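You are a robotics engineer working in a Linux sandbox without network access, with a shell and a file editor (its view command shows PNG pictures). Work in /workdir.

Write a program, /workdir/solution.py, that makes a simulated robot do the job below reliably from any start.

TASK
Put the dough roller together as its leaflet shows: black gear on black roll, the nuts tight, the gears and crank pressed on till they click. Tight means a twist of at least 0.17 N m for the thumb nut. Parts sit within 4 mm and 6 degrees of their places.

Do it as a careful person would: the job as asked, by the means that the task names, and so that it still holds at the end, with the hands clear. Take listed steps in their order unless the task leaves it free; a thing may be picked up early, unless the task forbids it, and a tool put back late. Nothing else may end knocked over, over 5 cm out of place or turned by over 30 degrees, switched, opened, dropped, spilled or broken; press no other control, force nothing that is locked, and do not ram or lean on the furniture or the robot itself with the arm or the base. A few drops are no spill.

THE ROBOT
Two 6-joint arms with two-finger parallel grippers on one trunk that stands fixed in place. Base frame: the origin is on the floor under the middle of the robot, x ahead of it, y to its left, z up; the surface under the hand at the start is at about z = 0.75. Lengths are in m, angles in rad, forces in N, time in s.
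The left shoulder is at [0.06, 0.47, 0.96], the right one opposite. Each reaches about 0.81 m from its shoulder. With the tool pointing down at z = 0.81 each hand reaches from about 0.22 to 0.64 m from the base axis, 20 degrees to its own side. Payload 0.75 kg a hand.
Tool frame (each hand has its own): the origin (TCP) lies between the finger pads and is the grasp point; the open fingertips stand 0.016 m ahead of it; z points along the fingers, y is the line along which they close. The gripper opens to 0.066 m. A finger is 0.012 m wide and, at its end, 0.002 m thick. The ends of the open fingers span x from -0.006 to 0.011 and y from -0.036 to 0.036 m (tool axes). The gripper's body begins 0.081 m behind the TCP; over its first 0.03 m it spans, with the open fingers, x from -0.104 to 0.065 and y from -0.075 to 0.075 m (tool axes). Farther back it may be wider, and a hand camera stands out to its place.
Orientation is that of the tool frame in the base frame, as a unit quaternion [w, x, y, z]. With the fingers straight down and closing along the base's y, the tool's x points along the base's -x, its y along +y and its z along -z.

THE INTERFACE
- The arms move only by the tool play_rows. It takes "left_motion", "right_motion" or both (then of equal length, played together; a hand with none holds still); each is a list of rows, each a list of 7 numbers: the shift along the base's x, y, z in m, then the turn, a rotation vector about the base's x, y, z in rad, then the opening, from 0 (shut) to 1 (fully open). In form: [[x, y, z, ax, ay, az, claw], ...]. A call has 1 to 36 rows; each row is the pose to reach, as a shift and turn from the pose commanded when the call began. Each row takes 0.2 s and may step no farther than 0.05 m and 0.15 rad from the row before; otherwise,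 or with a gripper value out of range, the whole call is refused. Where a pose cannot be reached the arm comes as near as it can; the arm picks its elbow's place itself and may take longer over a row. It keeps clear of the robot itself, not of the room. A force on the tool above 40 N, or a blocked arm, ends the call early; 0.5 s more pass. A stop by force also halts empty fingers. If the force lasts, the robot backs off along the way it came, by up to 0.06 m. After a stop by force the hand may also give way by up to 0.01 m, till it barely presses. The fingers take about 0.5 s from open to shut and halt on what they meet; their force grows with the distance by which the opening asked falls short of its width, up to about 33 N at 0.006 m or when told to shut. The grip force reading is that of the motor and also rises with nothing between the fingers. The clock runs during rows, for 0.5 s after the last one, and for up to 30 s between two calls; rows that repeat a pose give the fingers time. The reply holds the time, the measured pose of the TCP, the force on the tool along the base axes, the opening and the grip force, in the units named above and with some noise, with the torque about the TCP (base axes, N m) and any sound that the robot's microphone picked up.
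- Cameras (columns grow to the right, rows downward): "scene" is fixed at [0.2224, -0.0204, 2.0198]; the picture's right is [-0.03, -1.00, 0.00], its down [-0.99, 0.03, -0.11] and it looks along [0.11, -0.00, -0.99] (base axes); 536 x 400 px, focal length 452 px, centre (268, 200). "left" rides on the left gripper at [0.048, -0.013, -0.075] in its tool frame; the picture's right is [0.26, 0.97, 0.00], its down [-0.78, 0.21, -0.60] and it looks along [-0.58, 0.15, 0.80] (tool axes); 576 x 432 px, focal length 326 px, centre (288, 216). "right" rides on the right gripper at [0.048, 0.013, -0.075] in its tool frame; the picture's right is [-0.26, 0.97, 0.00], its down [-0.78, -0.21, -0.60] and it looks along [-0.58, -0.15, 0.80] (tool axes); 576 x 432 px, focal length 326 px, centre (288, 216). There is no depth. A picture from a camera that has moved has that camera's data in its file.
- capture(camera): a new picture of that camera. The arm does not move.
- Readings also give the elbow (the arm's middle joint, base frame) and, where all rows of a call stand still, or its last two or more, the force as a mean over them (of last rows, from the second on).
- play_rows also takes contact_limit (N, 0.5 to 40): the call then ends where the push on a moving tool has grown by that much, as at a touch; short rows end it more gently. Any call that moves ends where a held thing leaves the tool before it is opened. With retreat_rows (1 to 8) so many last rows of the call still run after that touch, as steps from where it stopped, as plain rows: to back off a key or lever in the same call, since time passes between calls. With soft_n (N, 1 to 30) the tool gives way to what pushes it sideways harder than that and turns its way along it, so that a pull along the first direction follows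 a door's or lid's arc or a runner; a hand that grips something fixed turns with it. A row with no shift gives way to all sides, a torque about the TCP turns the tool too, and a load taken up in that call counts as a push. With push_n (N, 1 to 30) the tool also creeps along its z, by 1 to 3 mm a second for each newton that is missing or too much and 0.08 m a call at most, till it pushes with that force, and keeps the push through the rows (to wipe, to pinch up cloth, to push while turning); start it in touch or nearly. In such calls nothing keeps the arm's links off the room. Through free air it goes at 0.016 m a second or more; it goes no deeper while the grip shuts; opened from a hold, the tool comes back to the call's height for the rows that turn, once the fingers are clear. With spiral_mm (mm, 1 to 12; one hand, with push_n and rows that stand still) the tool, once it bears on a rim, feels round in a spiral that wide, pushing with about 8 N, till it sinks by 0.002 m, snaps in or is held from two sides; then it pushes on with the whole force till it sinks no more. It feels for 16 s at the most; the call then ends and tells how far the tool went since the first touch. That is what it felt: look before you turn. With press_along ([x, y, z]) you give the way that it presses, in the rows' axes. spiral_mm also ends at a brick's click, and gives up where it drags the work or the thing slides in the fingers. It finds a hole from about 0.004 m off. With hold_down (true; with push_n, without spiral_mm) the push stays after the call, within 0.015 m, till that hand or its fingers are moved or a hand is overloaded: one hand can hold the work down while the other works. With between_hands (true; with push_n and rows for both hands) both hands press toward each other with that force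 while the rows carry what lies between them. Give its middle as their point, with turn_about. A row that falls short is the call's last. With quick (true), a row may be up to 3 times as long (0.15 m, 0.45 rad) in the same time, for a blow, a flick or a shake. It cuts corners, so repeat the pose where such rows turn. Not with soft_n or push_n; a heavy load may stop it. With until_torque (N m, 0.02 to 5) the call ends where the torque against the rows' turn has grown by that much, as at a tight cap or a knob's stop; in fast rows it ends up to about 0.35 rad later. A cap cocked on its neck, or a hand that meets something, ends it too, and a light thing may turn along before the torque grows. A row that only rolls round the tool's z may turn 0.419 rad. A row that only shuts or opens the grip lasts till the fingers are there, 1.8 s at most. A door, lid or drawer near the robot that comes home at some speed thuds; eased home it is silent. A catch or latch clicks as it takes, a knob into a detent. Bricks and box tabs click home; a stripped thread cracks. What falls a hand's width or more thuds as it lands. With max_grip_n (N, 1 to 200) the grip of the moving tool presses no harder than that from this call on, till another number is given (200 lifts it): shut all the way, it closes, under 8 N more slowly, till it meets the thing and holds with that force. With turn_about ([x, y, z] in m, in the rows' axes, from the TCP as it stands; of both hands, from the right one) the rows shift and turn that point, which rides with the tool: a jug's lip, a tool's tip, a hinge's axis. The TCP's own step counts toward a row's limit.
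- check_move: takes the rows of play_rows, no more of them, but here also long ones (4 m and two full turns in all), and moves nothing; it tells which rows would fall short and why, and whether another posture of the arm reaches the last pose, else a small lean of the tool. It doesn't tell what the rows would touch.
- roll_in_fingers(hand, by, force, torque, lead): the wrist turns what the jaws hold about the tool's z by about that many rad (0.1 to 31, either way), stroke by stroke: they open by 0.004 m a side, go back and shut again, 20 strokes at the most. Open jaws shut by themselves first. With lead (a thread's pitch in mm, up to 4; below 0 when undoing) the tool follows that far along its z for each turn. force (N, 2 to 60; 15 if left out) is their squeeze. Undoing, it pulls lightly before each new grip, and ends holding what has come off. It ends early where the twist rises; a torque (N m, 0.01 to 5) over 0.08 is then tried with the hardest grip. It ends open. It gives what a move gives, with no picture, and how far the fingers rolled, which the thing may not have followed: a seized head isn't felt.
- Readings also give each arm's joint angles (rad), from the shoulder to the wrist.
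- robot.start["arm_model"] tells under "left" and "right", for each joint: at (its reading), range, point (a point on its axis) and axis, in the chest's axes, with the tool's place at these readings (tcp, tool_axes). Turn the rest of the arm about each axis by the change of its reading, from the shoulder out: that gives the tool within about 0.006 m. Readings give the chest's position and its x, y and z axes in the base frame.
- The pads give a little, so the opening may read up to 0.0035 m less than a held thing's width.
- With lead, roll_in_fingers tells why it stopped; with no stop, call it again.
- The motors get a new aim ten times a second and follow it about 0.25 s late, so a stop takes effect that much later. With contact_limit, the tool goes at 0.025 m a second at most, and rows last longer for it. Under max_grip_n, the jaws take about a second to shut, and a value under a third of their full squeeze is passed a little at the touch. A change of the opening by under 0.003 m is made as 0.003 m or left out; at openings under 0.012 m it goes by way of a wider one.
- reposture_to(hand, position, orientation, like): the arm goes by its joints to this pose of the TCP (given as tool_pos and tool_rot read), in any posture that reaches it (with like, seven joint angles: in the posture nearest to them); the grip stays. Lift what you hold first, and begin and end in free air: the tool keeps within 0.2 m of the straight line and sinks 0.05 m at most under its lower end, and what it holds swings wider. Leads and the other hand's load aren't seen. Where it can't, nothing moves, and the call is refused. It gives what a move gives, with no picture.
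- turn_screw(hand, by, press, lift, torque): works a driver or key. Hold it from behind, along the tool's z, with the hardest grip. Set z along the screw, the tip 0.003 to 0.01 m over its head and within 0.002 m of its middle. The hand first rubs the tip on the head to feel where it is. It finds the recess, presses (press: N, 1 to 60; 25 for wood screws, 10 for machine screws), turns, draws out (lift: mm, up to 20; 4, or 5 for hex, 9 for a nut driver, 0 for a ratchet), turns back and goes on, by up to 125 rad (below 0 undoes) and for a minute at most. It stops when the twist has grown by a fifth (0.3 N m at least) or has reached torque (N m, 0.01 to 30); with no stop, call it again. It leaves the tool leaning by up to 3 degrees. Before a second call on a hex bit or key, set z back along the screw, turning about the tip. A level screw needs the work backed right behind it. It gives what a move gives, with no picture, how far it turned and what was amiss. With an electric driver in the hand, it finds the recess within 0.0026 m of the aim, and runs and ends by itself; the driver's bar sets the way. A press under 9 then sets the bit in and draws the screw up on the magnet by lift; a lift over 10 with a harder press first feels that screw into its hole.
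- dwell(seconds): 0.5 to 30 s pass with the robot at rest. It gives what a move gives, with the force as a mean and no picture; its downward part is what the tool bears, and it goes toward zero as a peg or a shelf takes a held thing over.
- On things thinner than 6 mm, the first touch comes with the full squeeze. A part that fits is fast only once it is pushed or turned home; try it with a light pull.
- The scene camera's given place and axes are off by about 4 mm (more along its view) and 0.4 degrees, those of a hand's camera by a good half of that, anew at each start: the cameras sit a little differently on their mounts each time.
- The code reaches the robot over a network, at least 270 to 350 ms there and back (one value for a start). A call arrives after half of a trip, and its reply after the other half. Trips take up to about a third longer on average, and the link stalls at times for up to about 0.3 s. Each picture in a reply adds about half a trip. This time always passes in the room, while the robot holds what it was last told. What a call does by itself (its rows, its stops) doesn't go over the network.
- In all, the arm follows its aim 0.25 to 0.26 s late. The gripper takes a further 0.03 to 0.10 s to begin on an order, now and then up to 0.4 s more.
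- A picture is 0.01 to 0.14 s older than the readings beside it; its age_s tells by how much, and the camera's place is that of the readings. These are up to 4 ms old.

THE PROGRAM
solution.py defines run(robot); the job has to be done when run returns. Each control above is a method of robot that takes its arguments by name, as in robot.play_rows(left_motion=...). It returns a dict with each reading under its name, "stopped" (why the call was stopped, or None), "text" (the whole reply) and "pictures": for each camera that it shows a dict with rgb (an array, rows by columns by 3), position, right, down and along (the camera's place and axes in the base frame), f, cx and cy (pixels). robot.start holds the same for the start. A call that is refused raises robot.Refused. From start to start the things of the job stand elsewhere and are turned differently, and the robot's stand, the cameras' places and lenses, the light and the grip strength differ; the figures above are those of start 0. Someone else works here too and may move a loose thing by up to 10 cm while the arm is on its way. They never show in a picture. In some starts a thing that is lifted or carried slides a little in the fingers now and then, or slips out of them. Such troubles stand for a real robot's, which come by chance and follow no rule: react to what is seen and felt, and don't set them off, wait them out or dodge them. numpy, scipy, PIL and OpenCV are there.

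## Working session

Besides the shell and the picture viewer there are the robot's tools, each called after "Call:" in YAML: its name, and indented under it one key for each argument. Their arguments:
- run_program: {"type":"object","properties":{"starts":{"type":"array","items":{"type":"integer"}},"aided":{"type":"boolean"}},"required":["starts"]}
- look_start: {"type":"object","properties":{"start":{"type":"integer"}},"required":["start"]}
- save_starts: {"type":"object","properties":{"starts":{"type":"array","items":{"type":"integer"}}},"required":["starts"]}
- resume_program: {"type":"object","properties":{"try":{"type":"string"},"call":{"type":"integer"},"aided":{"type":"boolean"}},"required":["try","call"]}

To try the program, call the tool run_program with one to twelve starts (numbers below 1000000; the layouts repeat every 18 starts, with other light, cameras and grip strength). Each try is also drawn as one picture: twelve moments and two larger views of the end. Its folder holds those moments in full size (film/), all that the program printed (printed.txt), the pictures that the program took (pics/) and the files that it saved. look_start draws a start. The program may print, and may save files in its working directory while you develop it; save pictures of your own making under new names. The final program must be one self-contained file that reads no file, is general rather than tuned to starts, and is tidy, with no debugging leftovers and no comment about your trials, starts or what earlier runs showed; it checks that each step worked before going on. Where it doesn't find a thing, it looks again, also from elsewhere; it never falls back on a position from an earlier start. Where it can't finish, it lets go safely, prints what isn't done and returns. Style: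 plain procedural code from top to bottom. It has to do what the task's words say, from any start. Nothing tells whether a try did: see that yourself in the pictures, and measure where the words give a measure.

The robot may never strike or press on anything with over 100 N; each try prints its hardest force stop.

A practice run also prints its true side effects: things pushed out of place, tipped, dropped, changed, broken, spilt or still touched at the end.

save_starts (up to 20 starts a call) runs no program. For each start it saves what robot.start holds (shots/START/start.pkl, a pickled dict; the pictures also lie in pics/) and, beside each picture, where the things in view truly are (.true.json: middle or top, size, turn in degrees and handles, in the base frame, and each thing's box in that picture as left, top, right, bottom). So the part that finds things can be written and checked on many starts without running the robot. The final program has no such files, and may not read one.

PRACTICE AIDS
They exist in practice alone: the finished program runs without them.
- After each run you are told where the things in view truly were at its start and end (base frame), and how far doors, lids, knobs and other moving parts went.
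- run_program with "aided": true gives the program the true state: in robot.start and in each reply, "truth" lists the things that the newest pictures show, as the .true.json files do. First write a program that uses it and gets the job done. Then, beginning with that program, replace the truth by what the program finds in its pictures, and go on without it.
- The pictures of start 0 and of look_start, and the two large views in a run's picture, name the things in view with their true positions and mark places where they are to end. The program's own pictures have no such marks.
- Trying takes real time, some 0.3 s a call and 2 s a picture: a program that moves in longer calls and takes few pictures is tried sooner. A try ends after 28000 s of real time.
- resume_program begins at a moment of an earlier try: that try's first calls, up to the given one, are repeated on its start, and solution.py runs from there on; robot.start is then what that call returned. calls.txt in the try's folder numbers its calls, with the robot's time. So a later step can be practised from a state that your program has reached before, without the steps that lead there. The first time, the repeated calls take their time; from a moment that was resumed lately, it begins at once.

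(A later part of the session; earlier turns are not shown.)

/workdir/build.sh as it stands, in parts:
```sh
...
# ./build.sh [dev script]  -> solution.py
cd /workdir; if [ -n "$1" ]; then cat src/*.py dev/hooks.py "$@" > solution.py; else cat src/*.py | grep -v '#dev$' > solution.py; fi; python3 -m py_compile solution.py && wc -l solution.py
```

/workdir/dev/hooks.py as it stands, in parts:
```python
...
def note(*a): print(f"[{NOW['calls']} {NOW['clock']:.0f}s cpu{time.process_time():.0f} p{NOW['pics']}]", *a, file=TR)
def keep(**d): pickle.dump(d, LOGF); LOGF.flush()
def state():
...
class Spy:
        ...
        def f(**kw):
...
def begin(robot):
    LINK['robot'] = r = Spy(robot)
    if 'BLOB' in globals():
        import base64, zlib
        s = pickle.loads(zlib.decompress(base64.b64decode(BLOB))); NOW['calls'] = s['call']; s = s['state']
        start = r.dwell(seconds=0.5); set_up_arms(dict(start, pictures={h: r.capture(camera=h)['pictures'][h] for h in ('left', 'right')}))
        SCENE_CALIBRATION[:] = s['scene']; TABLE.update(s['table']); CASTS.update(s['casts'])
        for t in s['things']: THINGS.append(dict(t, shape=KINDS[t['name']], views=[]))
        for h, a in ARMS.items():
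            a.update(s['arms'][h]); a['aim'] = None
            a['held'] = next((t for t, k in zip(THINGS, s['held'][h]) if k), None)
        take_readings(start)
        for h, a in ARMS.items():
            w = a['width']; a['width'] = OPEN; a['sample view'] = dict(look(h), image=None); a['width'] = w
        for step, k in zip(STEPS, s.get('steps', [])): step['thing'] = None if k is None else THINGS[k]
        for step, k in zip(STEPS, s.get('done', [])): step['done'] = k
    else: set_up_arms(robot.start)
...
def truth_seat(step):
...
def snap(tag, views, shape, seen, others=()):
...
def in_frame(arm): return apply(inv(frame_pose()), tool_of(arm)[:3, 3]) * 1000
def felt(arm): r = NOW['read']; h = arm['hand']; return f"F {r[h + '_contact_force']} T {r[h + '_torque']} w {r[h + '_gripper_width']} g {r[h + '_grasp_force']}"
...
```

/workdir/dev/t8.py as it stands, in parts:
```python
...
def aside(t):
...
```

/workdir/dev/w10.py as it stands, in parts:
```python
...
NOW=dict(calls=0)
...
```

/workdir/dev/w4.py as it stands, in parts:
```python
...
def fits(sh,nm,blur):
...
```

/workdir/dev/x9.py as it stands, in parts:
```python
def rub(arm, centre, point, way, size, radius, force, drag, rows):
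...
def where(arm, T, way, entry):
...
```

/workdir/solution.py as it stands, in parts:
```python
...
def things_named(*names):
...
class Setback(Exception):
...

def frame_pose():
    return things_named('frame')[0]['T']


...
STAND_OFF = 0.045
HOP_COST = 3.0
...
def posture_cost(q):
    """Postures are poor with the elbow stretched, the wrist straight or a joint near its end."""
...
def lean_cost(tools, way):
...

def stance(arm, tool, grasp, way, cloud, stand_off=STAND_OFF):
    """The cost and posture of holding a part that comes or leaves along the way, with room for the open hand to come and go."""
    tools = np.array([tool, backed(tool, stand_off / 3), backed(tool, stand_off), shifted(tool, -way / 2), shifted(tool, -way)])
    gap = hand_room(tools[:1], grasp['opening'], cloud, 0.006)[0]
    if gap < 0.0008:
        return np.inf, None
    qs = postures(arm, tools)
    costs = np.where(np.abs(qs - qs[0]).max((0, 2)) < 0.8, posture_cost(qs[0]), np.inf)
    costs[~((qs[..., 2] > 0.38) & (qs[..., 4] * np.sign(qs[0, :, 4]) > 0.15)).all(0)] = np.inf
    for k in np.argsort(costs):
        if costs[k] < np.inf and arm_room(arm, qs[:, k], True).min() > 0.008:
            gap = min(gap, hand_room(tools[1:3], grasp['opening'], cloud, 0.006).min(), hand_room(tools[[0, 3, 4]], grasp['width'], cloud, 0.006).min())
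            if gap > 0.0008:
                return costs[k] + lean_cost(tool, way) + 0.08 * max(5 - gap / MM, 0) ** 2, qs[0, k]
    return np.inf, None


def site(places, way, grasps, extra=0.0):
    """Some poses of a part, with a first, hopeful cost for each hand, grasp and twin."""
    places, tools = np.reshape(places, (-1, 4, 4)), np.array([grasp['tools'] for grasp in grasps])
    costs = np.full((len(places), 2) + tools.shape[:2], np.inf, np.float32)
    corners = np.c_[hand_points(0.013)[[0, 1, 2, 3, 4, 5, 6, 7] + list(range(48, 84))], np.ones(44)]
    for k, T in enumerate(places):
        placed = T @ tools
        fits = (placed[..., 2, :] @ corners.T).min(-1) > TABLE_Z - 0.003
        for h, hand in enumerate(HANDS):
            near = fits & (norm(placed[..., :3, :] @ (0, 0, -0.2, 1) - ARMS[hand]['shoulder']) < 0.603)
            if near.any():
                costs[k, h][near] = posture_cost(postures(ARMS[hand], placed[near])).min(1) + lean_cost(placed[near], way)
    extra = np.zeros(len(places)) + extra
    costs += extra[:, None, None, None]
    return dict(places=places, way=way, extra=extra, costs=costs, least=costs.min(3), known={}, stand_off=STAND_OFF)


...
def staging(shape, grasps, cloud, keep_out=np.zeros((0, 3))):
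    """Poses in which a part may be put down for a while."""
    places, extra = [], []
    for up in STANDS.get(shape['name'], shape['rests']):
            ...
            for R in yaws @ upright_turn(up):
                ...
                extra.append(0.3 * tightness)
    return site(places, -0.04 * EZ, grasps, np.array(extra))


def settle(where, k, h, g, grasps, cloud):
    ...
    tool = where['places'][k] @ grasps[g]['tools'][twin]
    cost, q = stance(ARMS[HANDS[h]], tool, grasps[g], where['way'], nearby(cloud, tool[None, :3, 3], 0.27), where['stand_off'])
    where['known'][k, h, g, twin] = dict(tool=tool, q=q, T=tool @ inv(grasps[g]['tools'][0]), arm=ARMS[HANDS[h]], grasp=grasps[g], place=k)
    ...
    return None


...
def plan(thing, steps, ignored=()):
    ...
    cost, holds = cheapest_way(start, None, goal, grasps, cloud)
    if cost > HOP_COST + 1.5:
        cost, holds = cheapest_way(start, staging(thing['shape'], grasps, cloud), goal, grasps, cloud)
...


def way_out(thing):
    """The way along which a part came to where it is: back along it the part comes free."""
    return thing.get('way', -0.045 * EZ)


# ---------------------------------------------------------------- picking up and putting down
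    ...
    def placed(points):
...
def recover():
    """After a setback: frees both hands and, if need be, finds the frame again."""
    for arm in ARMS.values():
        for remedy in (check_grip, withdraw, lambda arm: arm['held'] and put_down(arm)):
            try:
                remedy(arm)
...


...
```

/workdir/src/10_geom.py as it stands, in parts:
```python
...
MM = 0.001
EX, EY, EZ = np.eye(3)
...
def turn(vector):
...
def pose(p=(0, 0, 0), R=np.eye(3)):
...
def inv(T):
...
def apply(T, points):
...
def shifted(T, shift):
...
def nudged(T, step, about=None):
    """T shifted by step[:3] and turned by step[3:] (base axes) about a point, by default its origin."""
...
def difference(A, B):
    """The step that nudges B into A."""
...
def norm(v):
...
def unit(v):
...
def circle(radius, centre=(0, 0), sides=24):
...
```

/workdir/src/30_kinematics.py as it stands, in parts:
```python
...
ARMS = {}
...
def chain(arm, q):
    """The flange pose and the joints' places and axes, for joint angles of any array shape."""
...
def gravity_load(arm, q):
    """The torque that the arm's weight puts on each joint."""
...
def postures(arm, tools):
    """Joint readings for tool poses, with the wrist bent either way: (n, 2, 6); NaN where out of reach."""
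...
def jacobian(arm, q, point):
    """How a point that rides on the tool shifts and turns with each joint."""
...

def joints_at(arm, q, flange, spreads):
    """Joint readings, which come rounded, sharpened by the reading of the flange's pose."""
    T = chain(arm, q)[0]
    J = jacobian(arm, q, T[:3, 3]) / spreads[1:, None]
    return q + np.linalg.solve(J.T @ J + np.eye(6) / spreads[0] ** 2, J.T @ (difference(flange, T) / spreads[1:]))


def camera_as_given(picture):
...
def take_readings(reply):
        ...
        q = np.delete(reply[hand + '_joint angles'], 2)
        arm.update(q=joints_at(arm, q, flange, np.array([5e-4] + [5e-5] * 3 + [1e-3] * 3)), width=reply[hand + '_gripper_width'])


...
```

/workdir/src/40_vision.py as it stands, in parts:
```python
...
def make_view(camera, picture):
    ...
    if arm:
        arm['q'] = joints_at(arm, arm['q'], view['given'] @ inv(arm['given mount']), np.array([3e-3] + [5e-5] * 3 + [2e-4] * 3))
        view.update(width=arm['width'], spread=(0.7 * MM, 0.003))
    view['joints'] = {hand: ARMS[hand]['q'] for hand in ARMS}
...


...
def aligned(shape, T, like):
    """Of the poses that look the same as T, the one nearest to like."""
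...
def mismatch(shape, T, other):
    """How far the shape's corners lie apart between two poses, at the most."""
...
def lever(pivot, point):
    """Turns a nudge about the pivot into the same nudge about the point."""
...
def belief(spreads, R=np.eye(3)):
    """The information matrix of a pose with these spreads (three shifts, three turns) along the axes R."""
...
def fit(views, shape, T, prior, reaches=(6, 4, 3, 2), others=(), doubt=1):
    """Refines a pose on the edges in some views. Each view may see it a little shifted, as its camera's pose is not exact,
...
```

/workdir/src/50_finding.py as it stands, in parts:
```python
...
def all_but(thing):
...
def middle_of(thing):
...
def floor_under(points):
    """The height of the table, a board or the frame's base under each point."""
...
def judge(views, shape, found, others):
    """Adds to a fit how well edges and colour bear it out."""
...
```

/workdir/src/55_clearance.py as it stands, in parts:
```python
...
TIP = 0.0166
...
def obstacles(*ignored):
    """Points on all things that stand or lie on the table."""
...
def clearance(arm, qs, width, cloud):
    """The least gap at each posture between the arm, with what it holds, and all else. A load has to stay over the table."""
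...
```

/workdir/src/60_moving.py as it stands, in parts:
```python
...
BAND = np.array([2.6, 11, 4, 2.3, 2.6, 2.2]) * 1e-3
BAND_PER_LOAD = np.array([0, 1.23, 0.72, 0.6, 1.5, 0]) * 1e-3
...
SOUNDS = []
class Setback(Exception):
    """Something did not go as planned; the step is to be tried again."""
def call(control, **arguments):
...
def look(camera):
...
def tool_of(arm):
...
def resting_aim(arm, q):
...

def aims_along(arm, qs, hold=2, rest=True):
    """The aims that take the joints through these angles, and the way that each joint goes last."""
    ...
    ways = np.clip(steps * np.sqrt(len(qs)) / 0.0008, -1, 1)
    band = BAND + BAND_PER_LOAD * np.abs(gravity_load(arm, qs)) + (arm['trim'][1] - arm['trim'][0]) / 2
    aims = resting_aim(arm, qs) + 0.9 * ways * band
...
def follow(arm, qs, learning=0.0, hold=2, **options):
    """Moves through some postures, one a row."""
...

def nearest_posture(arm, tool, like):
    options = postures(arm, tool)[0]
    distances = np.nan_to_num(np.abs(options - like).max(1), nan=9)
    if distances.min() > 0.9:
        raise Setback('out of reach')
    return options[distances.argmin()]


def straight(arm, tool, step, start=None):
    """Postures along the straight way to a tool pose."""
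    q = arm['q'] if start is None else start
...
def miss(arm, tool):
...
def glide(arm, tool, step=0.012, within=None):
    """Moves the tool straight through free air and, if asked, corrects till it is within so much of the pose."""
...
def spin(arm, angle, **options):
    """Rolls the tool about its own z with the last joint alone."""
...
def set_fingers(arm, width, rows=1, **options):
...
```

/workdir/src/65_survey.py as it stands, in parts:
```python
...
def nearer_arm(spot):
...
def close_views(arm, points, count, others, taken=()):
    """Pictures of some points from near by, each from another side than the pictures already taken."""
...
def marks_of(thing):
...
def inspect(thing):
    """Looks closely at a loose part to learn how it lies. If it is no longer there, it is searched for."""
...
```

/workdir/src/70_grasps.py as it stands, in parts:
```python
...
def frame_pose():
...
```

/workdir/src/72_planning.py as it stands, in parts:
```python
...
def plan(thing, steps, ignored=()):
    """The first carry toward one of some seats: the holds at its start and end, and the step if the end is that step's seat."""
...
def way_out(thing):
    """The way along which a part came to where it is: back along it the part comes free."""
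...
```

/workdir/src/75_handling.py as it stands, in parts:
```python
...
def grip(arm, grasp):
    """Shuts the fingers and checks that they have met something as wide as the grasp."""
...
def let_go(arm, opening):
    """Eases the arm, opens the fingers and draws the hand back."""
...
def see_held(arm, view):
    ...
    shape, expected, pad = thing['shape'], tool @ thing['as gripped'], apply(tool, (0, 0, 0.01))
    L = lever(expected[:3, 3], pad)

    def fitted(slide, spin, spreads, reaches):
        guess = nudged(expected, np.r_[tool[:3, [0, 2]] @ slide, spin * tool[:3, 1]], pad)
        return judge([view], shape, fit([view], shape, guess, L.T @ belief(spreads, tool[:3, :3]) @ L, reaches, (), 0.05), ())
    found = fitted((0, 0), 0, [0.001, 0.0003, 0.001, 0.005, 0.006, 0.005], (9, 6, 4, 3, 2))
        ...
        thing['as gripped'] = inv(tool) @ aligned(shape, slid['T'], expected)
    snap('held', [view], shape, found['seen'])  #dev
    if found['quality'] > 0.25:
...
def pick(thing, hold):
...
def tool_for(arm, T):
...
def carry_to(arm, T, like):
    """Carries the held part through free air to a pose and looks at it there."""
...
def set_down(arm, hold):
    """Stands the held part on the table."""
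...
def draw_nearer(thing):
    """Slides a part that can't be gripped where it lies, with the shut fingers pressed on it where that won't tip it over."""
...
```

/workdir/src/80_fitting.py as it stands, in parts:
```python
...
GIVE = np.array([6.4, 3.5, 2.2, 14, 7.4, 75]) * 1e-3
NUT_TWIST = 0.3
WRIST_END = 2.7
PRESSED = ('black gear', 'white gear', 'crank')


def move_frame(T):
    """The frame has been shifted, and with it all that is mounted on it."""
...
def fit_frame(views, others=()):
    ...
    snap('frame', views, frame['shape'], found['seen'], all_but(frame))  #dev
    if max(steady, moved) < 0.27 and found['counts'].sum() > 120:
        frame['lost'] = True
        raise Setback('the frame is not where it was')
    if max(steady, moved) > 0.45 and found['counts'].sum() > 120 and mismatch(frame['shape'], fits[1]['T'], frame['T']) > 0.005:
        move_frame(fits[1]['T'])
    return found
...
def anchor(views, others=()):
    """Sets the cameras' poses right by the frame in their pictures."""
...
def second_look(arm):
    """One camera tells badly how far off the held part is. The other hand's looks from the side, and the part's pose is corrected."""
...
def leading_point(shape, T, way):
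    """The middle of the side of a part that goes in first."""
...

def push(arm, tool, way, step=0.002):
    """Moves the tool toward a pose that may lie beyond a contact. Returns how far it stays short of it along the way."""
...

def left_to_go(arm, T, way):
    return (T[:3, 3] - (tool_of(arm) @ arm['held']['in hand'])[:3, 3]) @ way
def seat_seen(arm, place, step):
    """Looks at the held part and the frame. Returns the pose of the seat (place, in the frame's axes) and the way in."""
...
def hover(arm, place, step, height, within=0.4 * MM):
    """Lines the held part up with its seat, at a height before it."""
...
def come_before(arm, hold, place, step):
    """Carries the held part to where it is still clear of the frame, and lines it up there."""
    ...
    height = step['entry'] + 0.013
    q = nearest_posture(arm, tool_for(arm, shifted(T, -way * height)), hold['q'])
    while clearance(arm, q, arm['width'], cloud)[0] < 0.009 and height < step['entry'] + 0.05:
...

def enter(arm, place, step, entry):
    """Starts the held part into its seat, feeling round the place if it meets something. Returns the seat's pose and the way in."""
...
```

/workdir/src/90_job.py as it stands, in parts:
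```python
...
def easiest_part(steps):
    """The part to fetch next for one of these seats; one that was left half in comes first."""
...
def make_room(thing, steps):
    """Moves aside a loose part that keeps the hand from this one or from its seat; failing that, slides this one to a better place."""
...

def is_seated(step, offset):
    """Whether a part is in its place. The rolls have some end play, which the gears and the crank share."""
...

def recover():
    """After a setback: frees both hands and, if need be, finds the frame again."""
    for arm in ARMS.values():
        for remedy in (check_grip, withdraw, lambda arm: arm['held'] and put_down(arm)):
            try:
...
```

```bash
cd /workdir && python3 - <<'E'
import sys;sys.path.insert(0,'dev');from ed import *
import shutil;shutil.copytree('src','bak/src_c10a')
sub('40',"""        arm['q'] = joints_at(arm, arm['q'], view['given'] @ inv(arm['given mount']), np.array([3e-3] + [5e-5] * 3 + [2e-4] * 3))
""","")
sub('30',"""    take_readings(start)
    for hand, arm in ARMS.items():
        arm['given mount'] = inv(chain(arm, arm['q'])[0]) @ camera_as_given(start['pictures'][hand])
""","""    take_readings(start)
""")
sub('30','''def joints_at(arm, q, flange, spreads):
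    """Joint readings, which come rounded, sharpened by the reading of the flange's pose."""
    T = chain(arm, q)[0]
    J = jacobian(arm, q, T[:3, 3]) / spreads[1:, None]
    return q + np.linalg.solve(J.T @ J + np.eye(6) / spreads[0] ** 2, J.T @ (difference(flange, T) / spreads[1:]))
''','''def joints_at(arm, q, flange):
    """Joint readings, which come rounded, sharpened by the reading of the flange's pose."""
    T, spreads = chain(arm, q)[0], np.repeat([8e-5, 1e-3], 3)
    J = jacobian(arm, q, T[:3, 3]) / spreads[:, None]
    return q + np.linalg.solve(J.T @ J + np.eye(6) / 5e-4 ** 2, J.T @ (difference(flange, T) / spreads))
''')
sub('30',"joints_at(arm, q, flange, np.array([5e-4] + [5e-5] * 3 + [1e-3] * 3))","joints_at(arm, q, flange)")
fn('60','nearest_posture','''def nearest_posture(arm, tool, like):
    """The posture for a tool pose. A pose that lies just too far is reached with the tool leaning a little."""
    leaning = np.r_[0, 0, 0, unit(np.cross(tool[:3, 2], tool[:3, 3] - arm['shoulder']))]
    for lean in np.arange(0, 0.12, 0.004):
        options = postures(arm, nudged(tool, lean * leaning))[0]
        distances = np.where(options[:, 2] > 0.33, np.abs(options - like).max(1), 9)
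        if distances.min() < 0.9:
            return options[distances.argmin()]
    raise Setback('out of reach')
''')
# holding
fn('75','check_grip','''def has_lost(arm):
    return arm['width'] < max(arm['held']['gripped'] - 0.0045, 0.4 * arm['held']['gripped'])


def check_grip(arm):
    """Notices if the fingers have lost what they held."""
    thing = arm['held']
    if thing and has_lost(arm):
        T = tool_of(arm) @ thing['in hand']
        corners = apply(T, thing['shape']['corners'])
        thing.update(state='loose', views=[], T=shifted(T, -EZ * (corners[:, 2] - floor_under(corners)).min()))
        thing.pop('way', None)
        thing['grasp']['cost'] += 1
        arm['held'] = None
        raise Setback(f"the {thing['shape']['name']} has slipped out of the fingers")
''')
sub('75',"""    L = lever(expected[:3, 3], pad)
""","""    L, others = lever(expected[:3, 3], pad), all_but(thing)
""")
sub('75',"reaches, (), 0.05), ())","reaches, others, 0.05), others)")
sub('75',"snap('held', [view], shape, found['seen'])","snap('held', [view], shape, found['seen'], others)")
sub('80',"""    if max(steady, moved) < 0.27 and found['counts'].sum() > 120:""","""    if max(steady, moved) < 0.22 and found['counts'].sum() > 200:""")
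sub('80',"""    if max(steady, moved) > 0.45 and found['counts'].sum() > 120 and mismatch(frame['shape'], fits[1]['T'], frame['T']) > 0.005:
        move_frame(fits[1]['T'])""","""    if moved > max(steady + 0.1, 0.55) and found['counts'].sum() > 200 and mismatch(frame['shape'], fits[1]['T'], frame['T']) > 0.008:
        note('FRAME MOVED')  #dev
        move_frame(fits[1]['T'])""")
src=open('src/80_fitting.py').read()
a=src.index('def push(arm');b=src.index('def left_to_go')
src=src[:a]+src[b:]
a=src.index('def enter(arm');src=src[:a]+'''def rub(arm, way, radius):
    """Takes the held part round a small loop with the light joints, while it bears gently along the way."""
    shape, centre, along = arm['held']['shape'], arm['q'], np.outer(way, way)
    point = leading_point(shape, tool_of(arm) @ arm['held']['in hand'], way)
    J, outward = jacobian(arm, centre, point), unit(np.cross(way, point - arm['shoulder']))
    weights = np.block([[np.eye(3), 0 * along], [0 * along, min(shape['radius'], 0.05) * (0.35 * np.eye(3) + 0.65 * along)]])
    angles = np.linspace(0, 2 * np.pi, 17)[:, None]
    ring = np.cos(angles) * outward + np.sin(angles) * np.cross(way, outward)
    loop = np.c_[radius * ring, np.sin(3 * angles) * way * min(0.4 * radius / shape['radius'], 0.03)]
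    A = weights @ J
    qs = centre + np.linalg.solve(A.T @ A + np.diag([1e-5, 10, 2e-3, 1e-5, 1e-5, 1e-5]), A.T @ weights @ loop.T).T
    ways = np.clip(np.diff(np.vstack([centre, qs]), axis=0) / 0.0006, -1, 1) * (1, 0, 1, 1, 1, 1)
    ways[0, 2] = 0
    aims = resting_aim(arm, qs) + 0.9 * ways * friction_band(arm, centre) + GIVE * ((4 * way + 0.6 * np.cross(way, ring)) @ J[:3])
    play({arm['hand']: np.vstack([aims, resting_aim(arm, qs[-1]) + GIVE * (4 * way @ J[:3])])})


def feel_in(arm, T, way, end, enough):
    """Slides the held part on till it is so far from its seat (end), in short steps that keep any touch gentle.
    Where it is held up farther out than is enough, it is rubbed round the spot till it slips in."""
    radii, left = [0.003, 0.0022, 0.0013], left_to_go(arm, T, way)
    log = []  #dev
    while left > end and not has_lost(arm):
        stride = np.clip(left - end + 0.001, 0.0025, 0.0035)
        follow(arm, straight(arm, tool_for(arm, shifted(T, -way * (left - stride))), 0.0018), hold=1)
        log.append(where(arm, T, way))  #dev
        if left - left_to_go(arm, T, way) < 0.35 * stride:
            if left_to_go(arm, T, way) < enough or not radii:
                break
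            rub(arm, way, radii.pop())
            log.append('R' + where(arm, T, way))  #dev
        left = left_to_go(arm, T, way)
    note('  feel', 3 - len(radii), ' '.join(log))  #dev


def enter(arm, place, step, entry, end, enough):
    """Puts the held part in from a height (entry) and looks whether it has come far enough. Returns the seat's pose and the way in."""
    across = np.eye(3)[np.abs(step['way']) < 0.5]
    for attempt, offset in enumerate(np.vstack([np.zeros((3, 2)), circle(0.002, sides=4)]) @ across):
        if attempt == 2:
            second_look(arm)
        T, way = hover(arm, shifted(place, offset), step, entry + 0.003)
        feel_in(arm, T, way, end, enough)
        seen, way = seat_seen(arm, place, step)
        note('  entry', step['name'], attempt, round(left_to_go(arm, T, way) * 1000, 1), 'seen', where(arm, seen, way), 'of', enough * 1000)  #dev
        if left_to_go(arm, seen, way) < enough + min(attempt, 2) * MM:
            return seen, way
        glide(arm, shifted(tool_of(arm), -way * max(entry + 0.004 - left_to_go(arm, seen, way), 0.005)), 0.005)
    raise Setback(f"the {step['name']} does not go in")


def start_in(arm, place, step, started):
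    """Brings the held part as far as it goes without force. The cover passes the nuts and the gears a little aside."""
    name, entry = step['name'], 0.008 if started else step['entry']
    if started and name in FASTENED:
        return seat_seen(arm, place, step)
    if name in PRESSED:
        return enter(arm, place, step, entry, entry - 0.009, entry - 0.006)
    if name == 'nut':
        return enter(arm, place, step, entry, 0.003, 0.009)
    if name == 'cover':
        return enter(arm, shifted(place, 0.0025 * EX), step, entry, 0.0105, 0.0125)
    return enter(arm, place, step, entry, -0.004, 0.003)


def lower_cover(arm, T, way):
    """Leans the cover's outer wall on the boss that guides it and slides it down."""
    T = shifted(T, -0.004 * T[:3, 0])
    glide(arm, tool_for(arm, shifted(T, -way * 0.0105)))
    feel_in(arm, T, way, -0.004, 0.003)
    return True


def press_on(arm, T, way):
    """Presses a gear or the crank along its shaft till it snaps home. The joints are aimed so that the push is straight."""
    SOUNDS.clear()
    force, left = 0, left_to_go(arm, T, way)
    for _ in range(40):
        stride = 0.008 if left > 0.012 else 0.003
        aims = aims_along(arm, straight(arm, tool_for(arm, shifted(T, -way * (left - stride))), 0.002))[0]
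        play({arm['hand']: aims + GIVE * (way @ jacobian(arm, arm['q'], T[:3, 3] - way * left)[:3]) * force})
        gone, left = left - left_to_go(arm, T, way), left_to_go(arm, T, way)
        note('  press', force, 'left', round(left * 1000, 1), felt(arm), difference(tool_of(arm), tool_for(arm, shifted(T, -way * left))) * [1000, 1000, 1000, 57, 57, 57])  #dev
        if any('snap' in sound or 'click' in sound for sound in SOUNDS):
            return True
        if force > 42 or left < -0.012 or has_lost(arm):
            break
        force = force + 4 if gone < 0.4 * stride else max(force - 2 * (gone > stride), 0)
    return False


def tighten(arm):
    """Turns on in small steps with the full grip. Returns whether the twist rose to what a tight nut takes."""
    set_fingers(arm, 0, max_grip_n=200)
    twists = [0]
    for turned in range(16):
        reply = spin(arm, 0.06 if twists[-1] < 0.18 else 0.03)
        twists.append(-np.array(reply[arm['hand'] + '_torque']) @ tool_of(arm)[:3, 2])
        note('   twist', round(twists[-1], 2), round(arm['q'][5], 3))  #dev
        if twists[-1] > NUT_TWIST or (turned > 3 and twists[-1] < 0.11):
            break
    return max(twists) > NUT_TWIST - 0.05


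def screw_on(arm, T, way):
    """Runs a nut down its stud with strokes of the wrist and tightens it. The fingertips stay above the bar's rib."""
    turned = 0
    for _ in range(14):
        set_fingers(arm, 0, max_grip_n=15)
        if arm['width'] < 0.019:
            break
        before = arm['q'][5] * arm['side']
        stopped = spin(arm, max(WRIST_END - 0.6 - before, 0.01), until_torque=0.12)['stopped']
        turned += arm['q'][5] * arm['side'] - before
        note('  stroke', round(turned, 1), bool(stopped), in_frame(arm), felt(arm))  #dev
        if (stopped or turned > 36 or arm['held'].get('started')) and tighten(arm):
            return True
        set_fingers(arm, 0.0315, max_grip_n=200)
        R = tool_of(arm)[:3, :3]
        tool = pose(T[:3, 3] - way * (0.0095 + TIP), turn(np.cross(R[:, 2], way)) @ R)
        if miss(arm, tool) > 0.0018:
            glide(arm, tool, 0.004, 0.0015)
        spin(arm, -WRIST_END - arm['q'][5] * arm['side'])
    return False


def drive_home(arm, T, way, name):
    """Finishes what was started. Returns whether it felt right; the part stays where it is in any case."""
    finish = press_on if name in PRESSED else {'nut': screw_on, 'cover': lower_cover}.get(name)
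    try:
        return not finish or finish(arm, T, way)
    except Setback as setback:
        note('SETBACK in finishing', setback)  #dev
        return False


def is_seated(step, offset):
    """Whether a part is in its place. The rolls have some end play, which the gears and the crank share. A nut's lean can't be told."""
    play = 0.003 * (step['name'] in PRESSED or 'roll' in step['name'])
    shift = offset[:3] - np.clip(offset[0], -play, play) * EX
    return norm(shift[:2]) < 0.003 and abs(shift[2]) < 0.0028 and (step['name'] == 'nut' or norm(offset[3:]) < 0.075)


def check_seat(arm, thing, step):
    """Measures how a part sits in the frame. Returns its offset from its place (a shift and a turn in the frame's axes),
    or None if it is not clearly seen there."""
    shape, others, views = thing['shape'], all_but(thing), [look(arm['hand'])]
    home = aligned(shape, frame_pose() @ step['T'], thing['T'])

    def fitted(T, spreads, reaches):
        prior = belief(spreads, frame_pose()[:3, :3])
        return judge(views, shape, fit(views, shape, T, prior, reaches, others, 0.5), others)
    for count in (1, 2):
        views += close_views(arm, marks_of(thing), count, others, views)
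        anchor(views)
        free = max([fitted(T, [0.004] * 3 + [0.08] * 3, (12, 8, 6, 4, 3, 2)) for T in (home, thing['T'])], key=lambda f: f['quality'])
        slid = shifted(home, np.clip(free['T'][:3, 3] - home[:3, 3], -0.004, 0.004) * (1, 1, 0))
        seated = max([fitted(T, [0.002, 0.002, 0.0005, 0.005, 0.005, 0.02], (5, 4, 3, 2)) for T in (home, slid)], key=lambda f: f['quality'])
        found = free if free['quality'] > seated['quality'] + 0.04 else seated
        T = aligned(shape, found['T'], home)
        offset = difference(inv(frame_pose()) @ T, inv(frame_pose()) @ home)
        note('  seat', round(seated['quality'], 2), round(free['quality'], 2), found['counts'], offset * [1000, 1000, 1000, 57, 57, 57], 'truth', truth_seat(step))  #dev
        snap('seat', views[-count - 1:], shape, found['seen'][-count - 1:], others)  #dev
        if found['quality'] > 0.4 and is_seated(step, offset):
            break
    if found['quality'] < 0.33:
        return None
    thing.update(T=T, views=views)
    return offset
'''
src=src.replace("PRESSED = ('black gear', 'white gear', 'crank')\n","PRESSED = ('black gear', 'white gear', 'crank')\nFASTENED = PRESSED + ('nut',)\n")
open('src/80_fitting.py','w').write(src)
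sub('60','''def aims_along(''','''def friction_band(arm, q):
    return BAND + BAND_PER_LOAD * np.abs(gravity_load(arm, q))


def aims_along(''')
sub('60',"band = BAND + BAND_PER_LOAD * np.abs(gravity_load(arm, qs)) + (","band = friction_band(arm, qs) + (")
src=open('src/90_job.py').read()
a=src.index('def is_seated');b=src.index('def recover')
src=src[:a]+'''def mount(arm, hold, step):
    """Puts the held part into its seat, lets go and checks it. A part that is on its way in is marked as started."""
    thing, name, place = arm['held'], step['name'], inv(frame_pose()) @ hold['T']
    if not thing.get('started'):
        come_before(arm, hold, place, step)
    thing['way'] = frame_pose()[:3, :3] @ step['way'] * (step['entry'] + 0.015)
    T, way = start_in(arm, place, step, thing.get('started'))
    home = drive_home(arm, T, way, name)
    step['thing'], thing['started'] = thing, False
    let_go(arm, thing['grasp']['opening'])
    if name == 'crank':
        call('dwell', seconds=25)
    offset = check_seat(arm, thing, step)
    if offset is None and name in FASTENED and home:
        offset, thing['T'] = np.zeros(6), frame_pose() @ step['T']
    if offset is None:
        return
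    if home and is_seated(step, offset):
        step['done'], thing['state'] = True, 'fixed'
    elif name in ('tray', 'cover') and norm(offset[:3]) < 0.015:
        thing.update(started=True, way=-0.011 * EZ)
    elif name in FASTENED and norm(np.cross(offset[:3], step['way'])) < 0.004 and -offset[:3] @ step['way'] < step['entry'] - 0.003:
        thing.update(started=True, way=thing['way'] * 0.001)


def work_on(steps):
    """One carry toward filling one of some seats for the same kind of part."""
    thing = easiest_part(steps)
    if thing.get('started'):
        steps = [step for step in steps if step['thing'] is thing]
    else:
        inspect(thing)
    thing['setbacks'] = thing.get('setbacks', 0) + 1
    way = plan(thing, steps)
    note('PLAN', steps[0]['name'], round(float(way['cost']), 1), *(way['cost'] < np.inf and (way['start']['arm']['hand'], way['start']['grasp']['point'] * 1000, way['start']['tool'][:3, 2], way['end']['tool'][:3, 2], way['step'] and way['step']['T'][:2, 3] * 1000) or ()))  #dev
    if way['cost'] == np.inf:
        return make_room(thing, steps)
    if thing['setbacks'] in (4, 8, 12) and 'way' not in thing and norm((middle_of(thing) - nearer_arm(middle_of(thing))['shoulder'])[:2]) > 0.57:
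        return draw_nearer(thing)
    arm, step = way['start']['arm'], way['step']
    pick(thing, way['start'])
    for other in steps:
        other['thing'] = None
    if not step:
        thing['setbacks'] -= 2
        return set_down(arm, way['end'])
    keep(cam='state', state=state(), call=NOW['calls'], tag='picked')  #dev
    mount(arm, way['end'], step)
    note('STEP', step['name'], 'done' if step['done'] else 'NOT DONE')  #dev
    keep(cam='state', state=state(), call=NOW['calls'], tag=step['name'])  #dev


def withdraw(arm):
    """Takes a hand out of a tight spot: a held part back along its way in, an empty hand back along its fingers."""
    thing = arm['held']
    if thing:
        way, cloud = way_out(thing), obstacles()
        for _ in range(int(norm(way) / 0.015) + 3):
            if clearance(arm, arm['q'], arm['width'], cloud)[0] > 0.006:
                break
            glide(arm, shifted(tool_of(arm), -unit(way) * 0.015), 0.005)
    elif arm['claw'] == 0 or clearance(arm, arm['q'], arm['width'], obstacles())[0] < 0.004:
        let_go(arm, max(arm['width'] + 0.008, 0.02))


'''+src[b:]
open('src/90_job.py','w').write(src)
open('dev/hooks.py','a').write('''def where(arm, T, way):
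    P = tool_of(arm) @ arm['held']['in hand']; d = difference(inv(frame_pose()) @ P, inv(frame_pose()) @ T) * 1000
    return '(%.1f %.1f %.1f)' % tuple(d[:3])
''')
E
cat dev/t9.py dev/w10.py; grep -n "def settled" -A16 src/50_finding.py; ls shots | tr '\n' ' '; ls runs
```

```text
exec(open('dev/t8.py').read().split("if __name__")[0])
def feas(where,grasps,cloud):
    out=[];why={}
    for k,h,g,tw in zip(*np.nonzero(np.isfinite(where['costs']))):
        tool=where['places'][k]@grasps[g]['tools'][tw];arm=ARMS[HANDS[h]];c,q=stance(arm,tool,grasps[g],where['way'],nearby(cloud,tool[None,:3,3],0.27))
        if q is not None: out.append((round(c,1),HANDS[h][0],int(g),[p['point'] is grasps[g]['point'] for p in PINCHES[nm]].index(True),int(np.degrees(np.arccos(-tool[2,2])))))
        else:
            gp=hand_room(tool[None],grasps[g]['opening'],cloud)[0];w='hand' if gp<0.0008 else 'ik/way';why[w]=why.get(w,0)+1;why['best']=max(why.get('best',-99),round(gp*1000,1))
    best={}
    for o in sorted(out)[::-1]: best[o[1],o[3]]=o
    return len(out),' '.join(f'{o[1]}p{o[3]}:{o[0]:.1f}/{o[4]}d' for o in sorted(best.values())[:14]),{k:float(v) for k,v in why.items()}
if __name__=='__main__':
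  n=int(sys.argv[1]);world(n);P=working_place();things_named('frame')[0]['T']=P
  tree=cKDTree(corridor_to(P)[:,:2])
  for t in THINGS:
    if t['state']=='loose' and tree.query(apply(t['T'],t['shape']['corners'])[:,:2])[0].min()<0.015: aside(t)
  for i,s in enumerate(STEPS):
    nm=s['name'];t=[t for t in things_named(nm) if t['state']=='loose'][0]
    if str(i) in sys.argv[2].split(','):
        grasps,cloud=grasps_of(t['shape']),obstacles(t);c=apply(t['T'],t['shape']['corners'])
        print(i,nm,'at',middle_of(t)*1000,'d',[round(float(norm((middle_of(t)-a['shoulder'])[:2])),3) for a in ARMS.values()],'up',t['T'][2,:3],'x',t['T'][:3,0],'low',round((c[:,2]-floor_under(c)).min()*1000,1));print('  start',*feas(site(t['T'],way_out(t),grasps),grasps,cloud));print('  goal',*feas(seat_site([s],grasps),grasps,cloud))
    t['T']=frame_pose()@s['T'];t['state']='fixed'
exec(open('dev/t9.py').read().split("if __name__=='__main__':\n  n=int")[0])
L=[l for l in stream(18,9) if 'state' in l and l.get('call',1e9)<=1198];enter_state(L[-1]);s=STEPS[15];nm='guard'
t=things_named(nm)[0]
for k in (12,13,14):
    o=things_named(STEPS[k]['name'])[0];o['T']=frame_pose()@STEPS[k]['T'];STEPS[k]['thing']=o;o['state']='fixed'
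NOW=dict(calls=0)
def park(a): raise StopIteration
def desc(h): 
    z=h['tool'][:3,2];return f"{h['arm']['hand'][0]}{[p['point'] is h['grasp']['point'] for p in PINCHES[nm]].index(True)}:{np.degrees(np.arccos(-z[2])):.0f}"
last=[]
def note(*a): print(*a);last[:]=a
for _ in range(5):
    t0=time.time();r=plan(t,[s]);print(middle_of(t),r['cost'],r['cost']<np.inf and (desc(r['start']),desc(r['end'])),round(time.time()-t0,1))
    if r['cost']==np.inf:
        t0=time.time();grasps,cloud=grasps_of(t['shape']),obstacles(t);print('  start',*feas(site(t['T'],way_out(t),grasps),grasps,cloud));print('  goal',*feas(seat_site([s],grasps),grasps,cloud))
        try: draw_nearer(t)
        except StopIteration: t['T']=shifted(t['T'],last[3]/1000);print(time.time()-t0)
    elif r['step']: break
    else: t['T']=r['end']['T']
73:def settled(shape, T):
74-    """The pose put right by what is known of lying things: they touch what they lie on, and mostly lie flat."""
75-    rest = shape['rests'][np.argmax(shape['rests'] @ T[2, :3])]
76-    if shape['round_about'] is not None and abs(T[2, :3] @ shape['round_about']) < 0.7:
77-        rest = unit(T[2, :3] * (1 - shape['round_about']))
78-    points = np.vstack([shape['corners'], shape['edge']])
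79-    if rest @ T[2, :3] > np.cos(0.09) and np.ptp(floor_under(apply(T, points))) == 0:
80-        T = nudged(T, np.r_[0, 0, 0, np.cross(T[:3, :3] @ rest, EZ)], apply(T, shape['middle']))
81-    points = apply(T, points)
82-    height = (points[:, 2] - floor_under(points)).min()
83-    return shifted(T, -height * EZ) if -0.005 < height < 0.003 else T
84-
85-
86-def unexplained(view, colour, known):
87-    """Where the picture shows this colour (for steel: sharp edges) outside the things already known."""
88-    image, free = view['image'], view['free'].copy()
89-    if colour in ('steel', 'white'):
0 1 10 11 12 13 14 15 16 17 2 3 4 5 6 7 8 9 002_start1
003_start0
004_start0
005_start0
006_start0
007_start15
008_start15
008_start2
009_start3
010_start0
011_start0
011_start1
011_start2
011_start3
011_start4
011_start5
011_start6
011_start7
011_start8
012_start12
012_start9
013_start12
013_start9
014_start6
014_start7
014_start9
015_start9
016_start9
017_start9
018_start9
019_start0
019_start1
019_start2
019_start3
019_start4
019_start5
019_start6
019_start8
020_start0
020_start2
020_start23
020_start4
020_start5
020_start6
020_start8
```

```bash
cd /workdir && python3 - <<'E'
import sys;sys.path.insert(0,'dev');from ed import *
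fn('72','way_out','''def way_out(thing):
    """The way along which a part came to where it is: back along it the part comes free. A started part is only eased."""
    way = thing.get('way', -0.045 * EZ)
    return unit(way) * (1e-4 if thing['shape']['name'] in FASTENED else 0.011) if thing.get('started') else way
''')
sub('72',"    if cost > HOP_COST + 1.5:","    if cost > HOP_COST + 1.5 and not thing.get('started'):")
sub('80',"PRESSED = ('black gear', 'white gear', 'crank')\nFASTENED = PRESSED + ('nut',)\n","")
sub('70',"\n\ndef frame_pose","PRESSED = ('black gear', 'white gear', 'crank')\nFASTENED = PRESSED + ('nut',)\n\n\ndef frame_pose")
sub('72','''def site(places, way, grasps, extra=0.0):
    """Some poses of a part, with a first, hopeful cost for each hand, grasp and twin."""''','''def site(places, way, grasps, extra=0.0, caution=1):
    """Some poses of a part, with a first, hopeful cost for each hand, grasp and twin. With caution, awkward holds cost more."""''')
sub('72',"costs[k, h][near] = posture_cost(postures(ARMS[hand], placed[near])).min(1) + lean_cost","costs[k, h][near] = caution * posture_cost(postures(ARMS[hand], placed[near])).min(1) + lean_cost")
sub('72',"known={}, stand_off=STAND_OFF)","known={}, stand_off=STAND_OFF, caution=caution)")
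sub('72',"return site(places, -0.04 * EZ, grasps, np.array(extra))","return site(places, -0.04 * EZ, grasps, np.array(extra), 3)")
sub('72',"def stance(arm, tool, grasp, way, cloud, stand_off=STAND_OFF):","def stance(arm, tool, grasp, way, cloud, stand_off=STAND_OFF, caution=1):")
sub('72',"return costs[k] + lean_cost(tool, way) + 0.08 * max(5 - gap / MM, 0) ** 2, qs[0, k]","return lean_cost(tool, way) + caution * (costs[k] + 0.08 * max(5 - gap / MM, 0) ** 2), qs[0, k]")
sub('72',"0.27), where['stand_off'])","0.27), where['stand_off'], where['caution'])")
fn('90','mount','''def mount(arm, hold, step):
    """Puts the held part into its seat, lets go and checks it. A part that is left on its way in is marked as started."""
    thing, name, started = arm['held'], step['name'], arm['held'].get('started')
    if started:
        place = aligned(thing['shape'], step['T'], inv(frame_pose()) @ thing['T'])
    else:
        place = inv(frame_pose()) @ hold['T']
        come_before(arm, hold, place, step)
    thing['way'] = frame_pose()[:3, :3] @ step['way'] * (step['entry'] + 0.015)
    home = drive_home(arm, *start_in(arm, place, step, started), name)
    step['thing'], thing['started'] = thing, name in FASTENED
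    let_go(arm, thing['grasp']['opening'])
    if name == 'crank':
        call('dwell', seconds=25)
    offset = check_seat(arm, thing, step)
    if offset is None and name in FASTENED and home:
        offset, thing['T'] = np.zeros(6), frame_pose() @ step['T']
    if offset is None:
        thing['started'] = False
    elif home and is_seated(step, offset):
        step['done'], thing['state'], thing['started'] = True, 'fixed', False
    elif name in FASTENED:
        thing['started'] = norm(np.cross(offset[:3], step['way'])) < 0.004 and -offset[:3] @ step['way'] < step['entry'] - 0.003
    else:
        thing['started'] = name in ('tray', 'cover') and norm(offset[:3]) < 0.015
''')
sub('90',"""    if way['cost'] == np.inf:
        return make_room""","""    if way['cost'] == np.inf and thing.get('started'):
        raise Setback(f"no way to take hold of the {steps[0]['name']} again")
    if way['cost'] == np.inf:
        return make_room""")
sub('90',"""    for other in steps:
        other['thing'] = None
""","""    for other in steps:
        other['thing'] = thing if thing.get('started') else None
""")
sub('90',"""    thing = arm['held']
    if thing:
        way, cloud = way_out""","""    thing = arm['held']
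    if thing and not thing.get('started'):
        way, cloud = way_out""")
sub('90',"    elif arm['claw'] == 0 or","    elif thing or arm['claw'] == 0 or")
sub('90','''finds the frame again."""
''','''finds the frame again."""
    for thing in things_named('tray', 'cover'):
        thing['started'] = False
''')
sub('75',"""    thing = arm['held']
    carry_to(arm, shifted(hold['T'], 0.035""","""    thing = arm['held']
    thing.pop('way', None)
    carry_to(arm, shifted(hold['T'], 0.035""")
sub('75',"""        T = tool_of(arm) @ thing['in hand']
        corners = apply(T, thing['shape']['corners'])
        thing.update(state='loose', views=[], T=""","""        T = tool_of(arm) @ thing['in hand']
        corners = apply(T, thing['shape']['corners'])
        thing.update(state='loose', started=False, views=[], T=""")
E
grep -n "def let_go" -A12 src/75_handling.py | head -5; ./build.sh dev/full.py && python3 -c "
import ast;ast.parse(open('solution.py').read())" && python3 -m pyflakes solution.py 2>/dev/null | head; cat build.sh
```

```text
25:def let_go(arm, opening):
26-    """Eases the arm, opens the fingers and draws the hand back."""
27-    thing, arm['held'] = arm['held'], None
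28-    if thing:
29-        thing.update(T=tool_of(arm) @ thing['in hand'], state='loose', views=[])
2729 solution.py
#!/bin/bash
# ./build.sh [dev script]  -> solution.py
cd /workdir; if [ -n "$1" ]; then cat src/*.py dev/hooks.py "$@" > solution.py; else cat src/*.py | grep -v '#dev$' > solution.py; fi; python3 -m py_compile solution.py && wc -l solution.py
```

```bash
cd /workdir && cat > dev/lint.py <<'E'
import ast,builtins,symtable,sys,re
src=open('/workdir/solution.py').read();top=symtable.symtable(src,'s','exec')
defined={s.get_name() for s in top.get_symbols() if s.is_assigned() or s.is_imported() or s.is_namespace()}|set(dir(builtins))|{'BLOB'}
used=set()
def walk(t):
    for s in t.get_symbols():
        if s.is_referenced() and (s.is_global() or t is top):
            used.add(s.get_name())
            if s.get_name() not in defined: print('undefined',s.get_name(),'in',t.get_name())
        if t is not top and s.is_local() and not s.is_referenced() and not t.get_children() and s.get_name()!='_' and not s.get_name().startswith('.'): print('unused local',s.get_name(),'in',t.get_name())
    for c in t.get_children(): walk(c)
walk(top)
print('unused',sorted(defined-used-set(dir(builtins))))
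tree=ast.parse(src);F={n.name:n for n in tree.body if isinstance(n,ast.FunctionDef)}
for n in ast.walk(tree):
    if isinstance(n,ast.Call) and isinstance(n.func,ast.Name) and n.func.id in F and not any(isinstance(a,ast.Starred) for a in n.args):
        a=F[n.func.id].args;k=len(n.args)+sum(1 for w in n.keywords if w.arg in [x.arg for x in a.args])
        if k<len(a.args)-len(a.defaults) or (len(n.args)>len(a.args) and not a.vararg): print('arity',n.func.id,n.lineno)
E
python3 dev/lint.py
```

```text
unused local axis in prism
unused local axis in mirrored
unused local v in make_shape
unused local M in postures
unused local s in postures
unused local tool in finger_poses
unused local width in finger_poses
unused local P in arm_balls
unused local shares in arm_balls
unused local shape in fit
unused local others in fit
unused local thing in sightings_of
unused local least in sightings_of
unused local names in things_named
unused local thing in all_but
unused local axis in resting_turns
unused local yaws in resting_turns
unused local around in best_views
unused local others in judge
unused local skin in refined
unused local width in hand_points
unused local shares in hand_points
unused local origin in play
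unused local axis in spin
unused local others in close_views
unused local cloud in cheapest_way
unused local A in between_poses
unused local B in between_poses
unused local stops in drag
unused local before in forget_frame
unused local name in truths
unused local way in where
unused ['FORCE_SECOND', 'SNAPS', 'TRUTH', 'across_x', 'pic', 'run', 'sys', 'truths']
```

```bash
cd /workdir && ./build.sh dev/full.py && ls runs | tail -3
```

```text
2729 solution.py
020_start5
020_start6
020_start8
```

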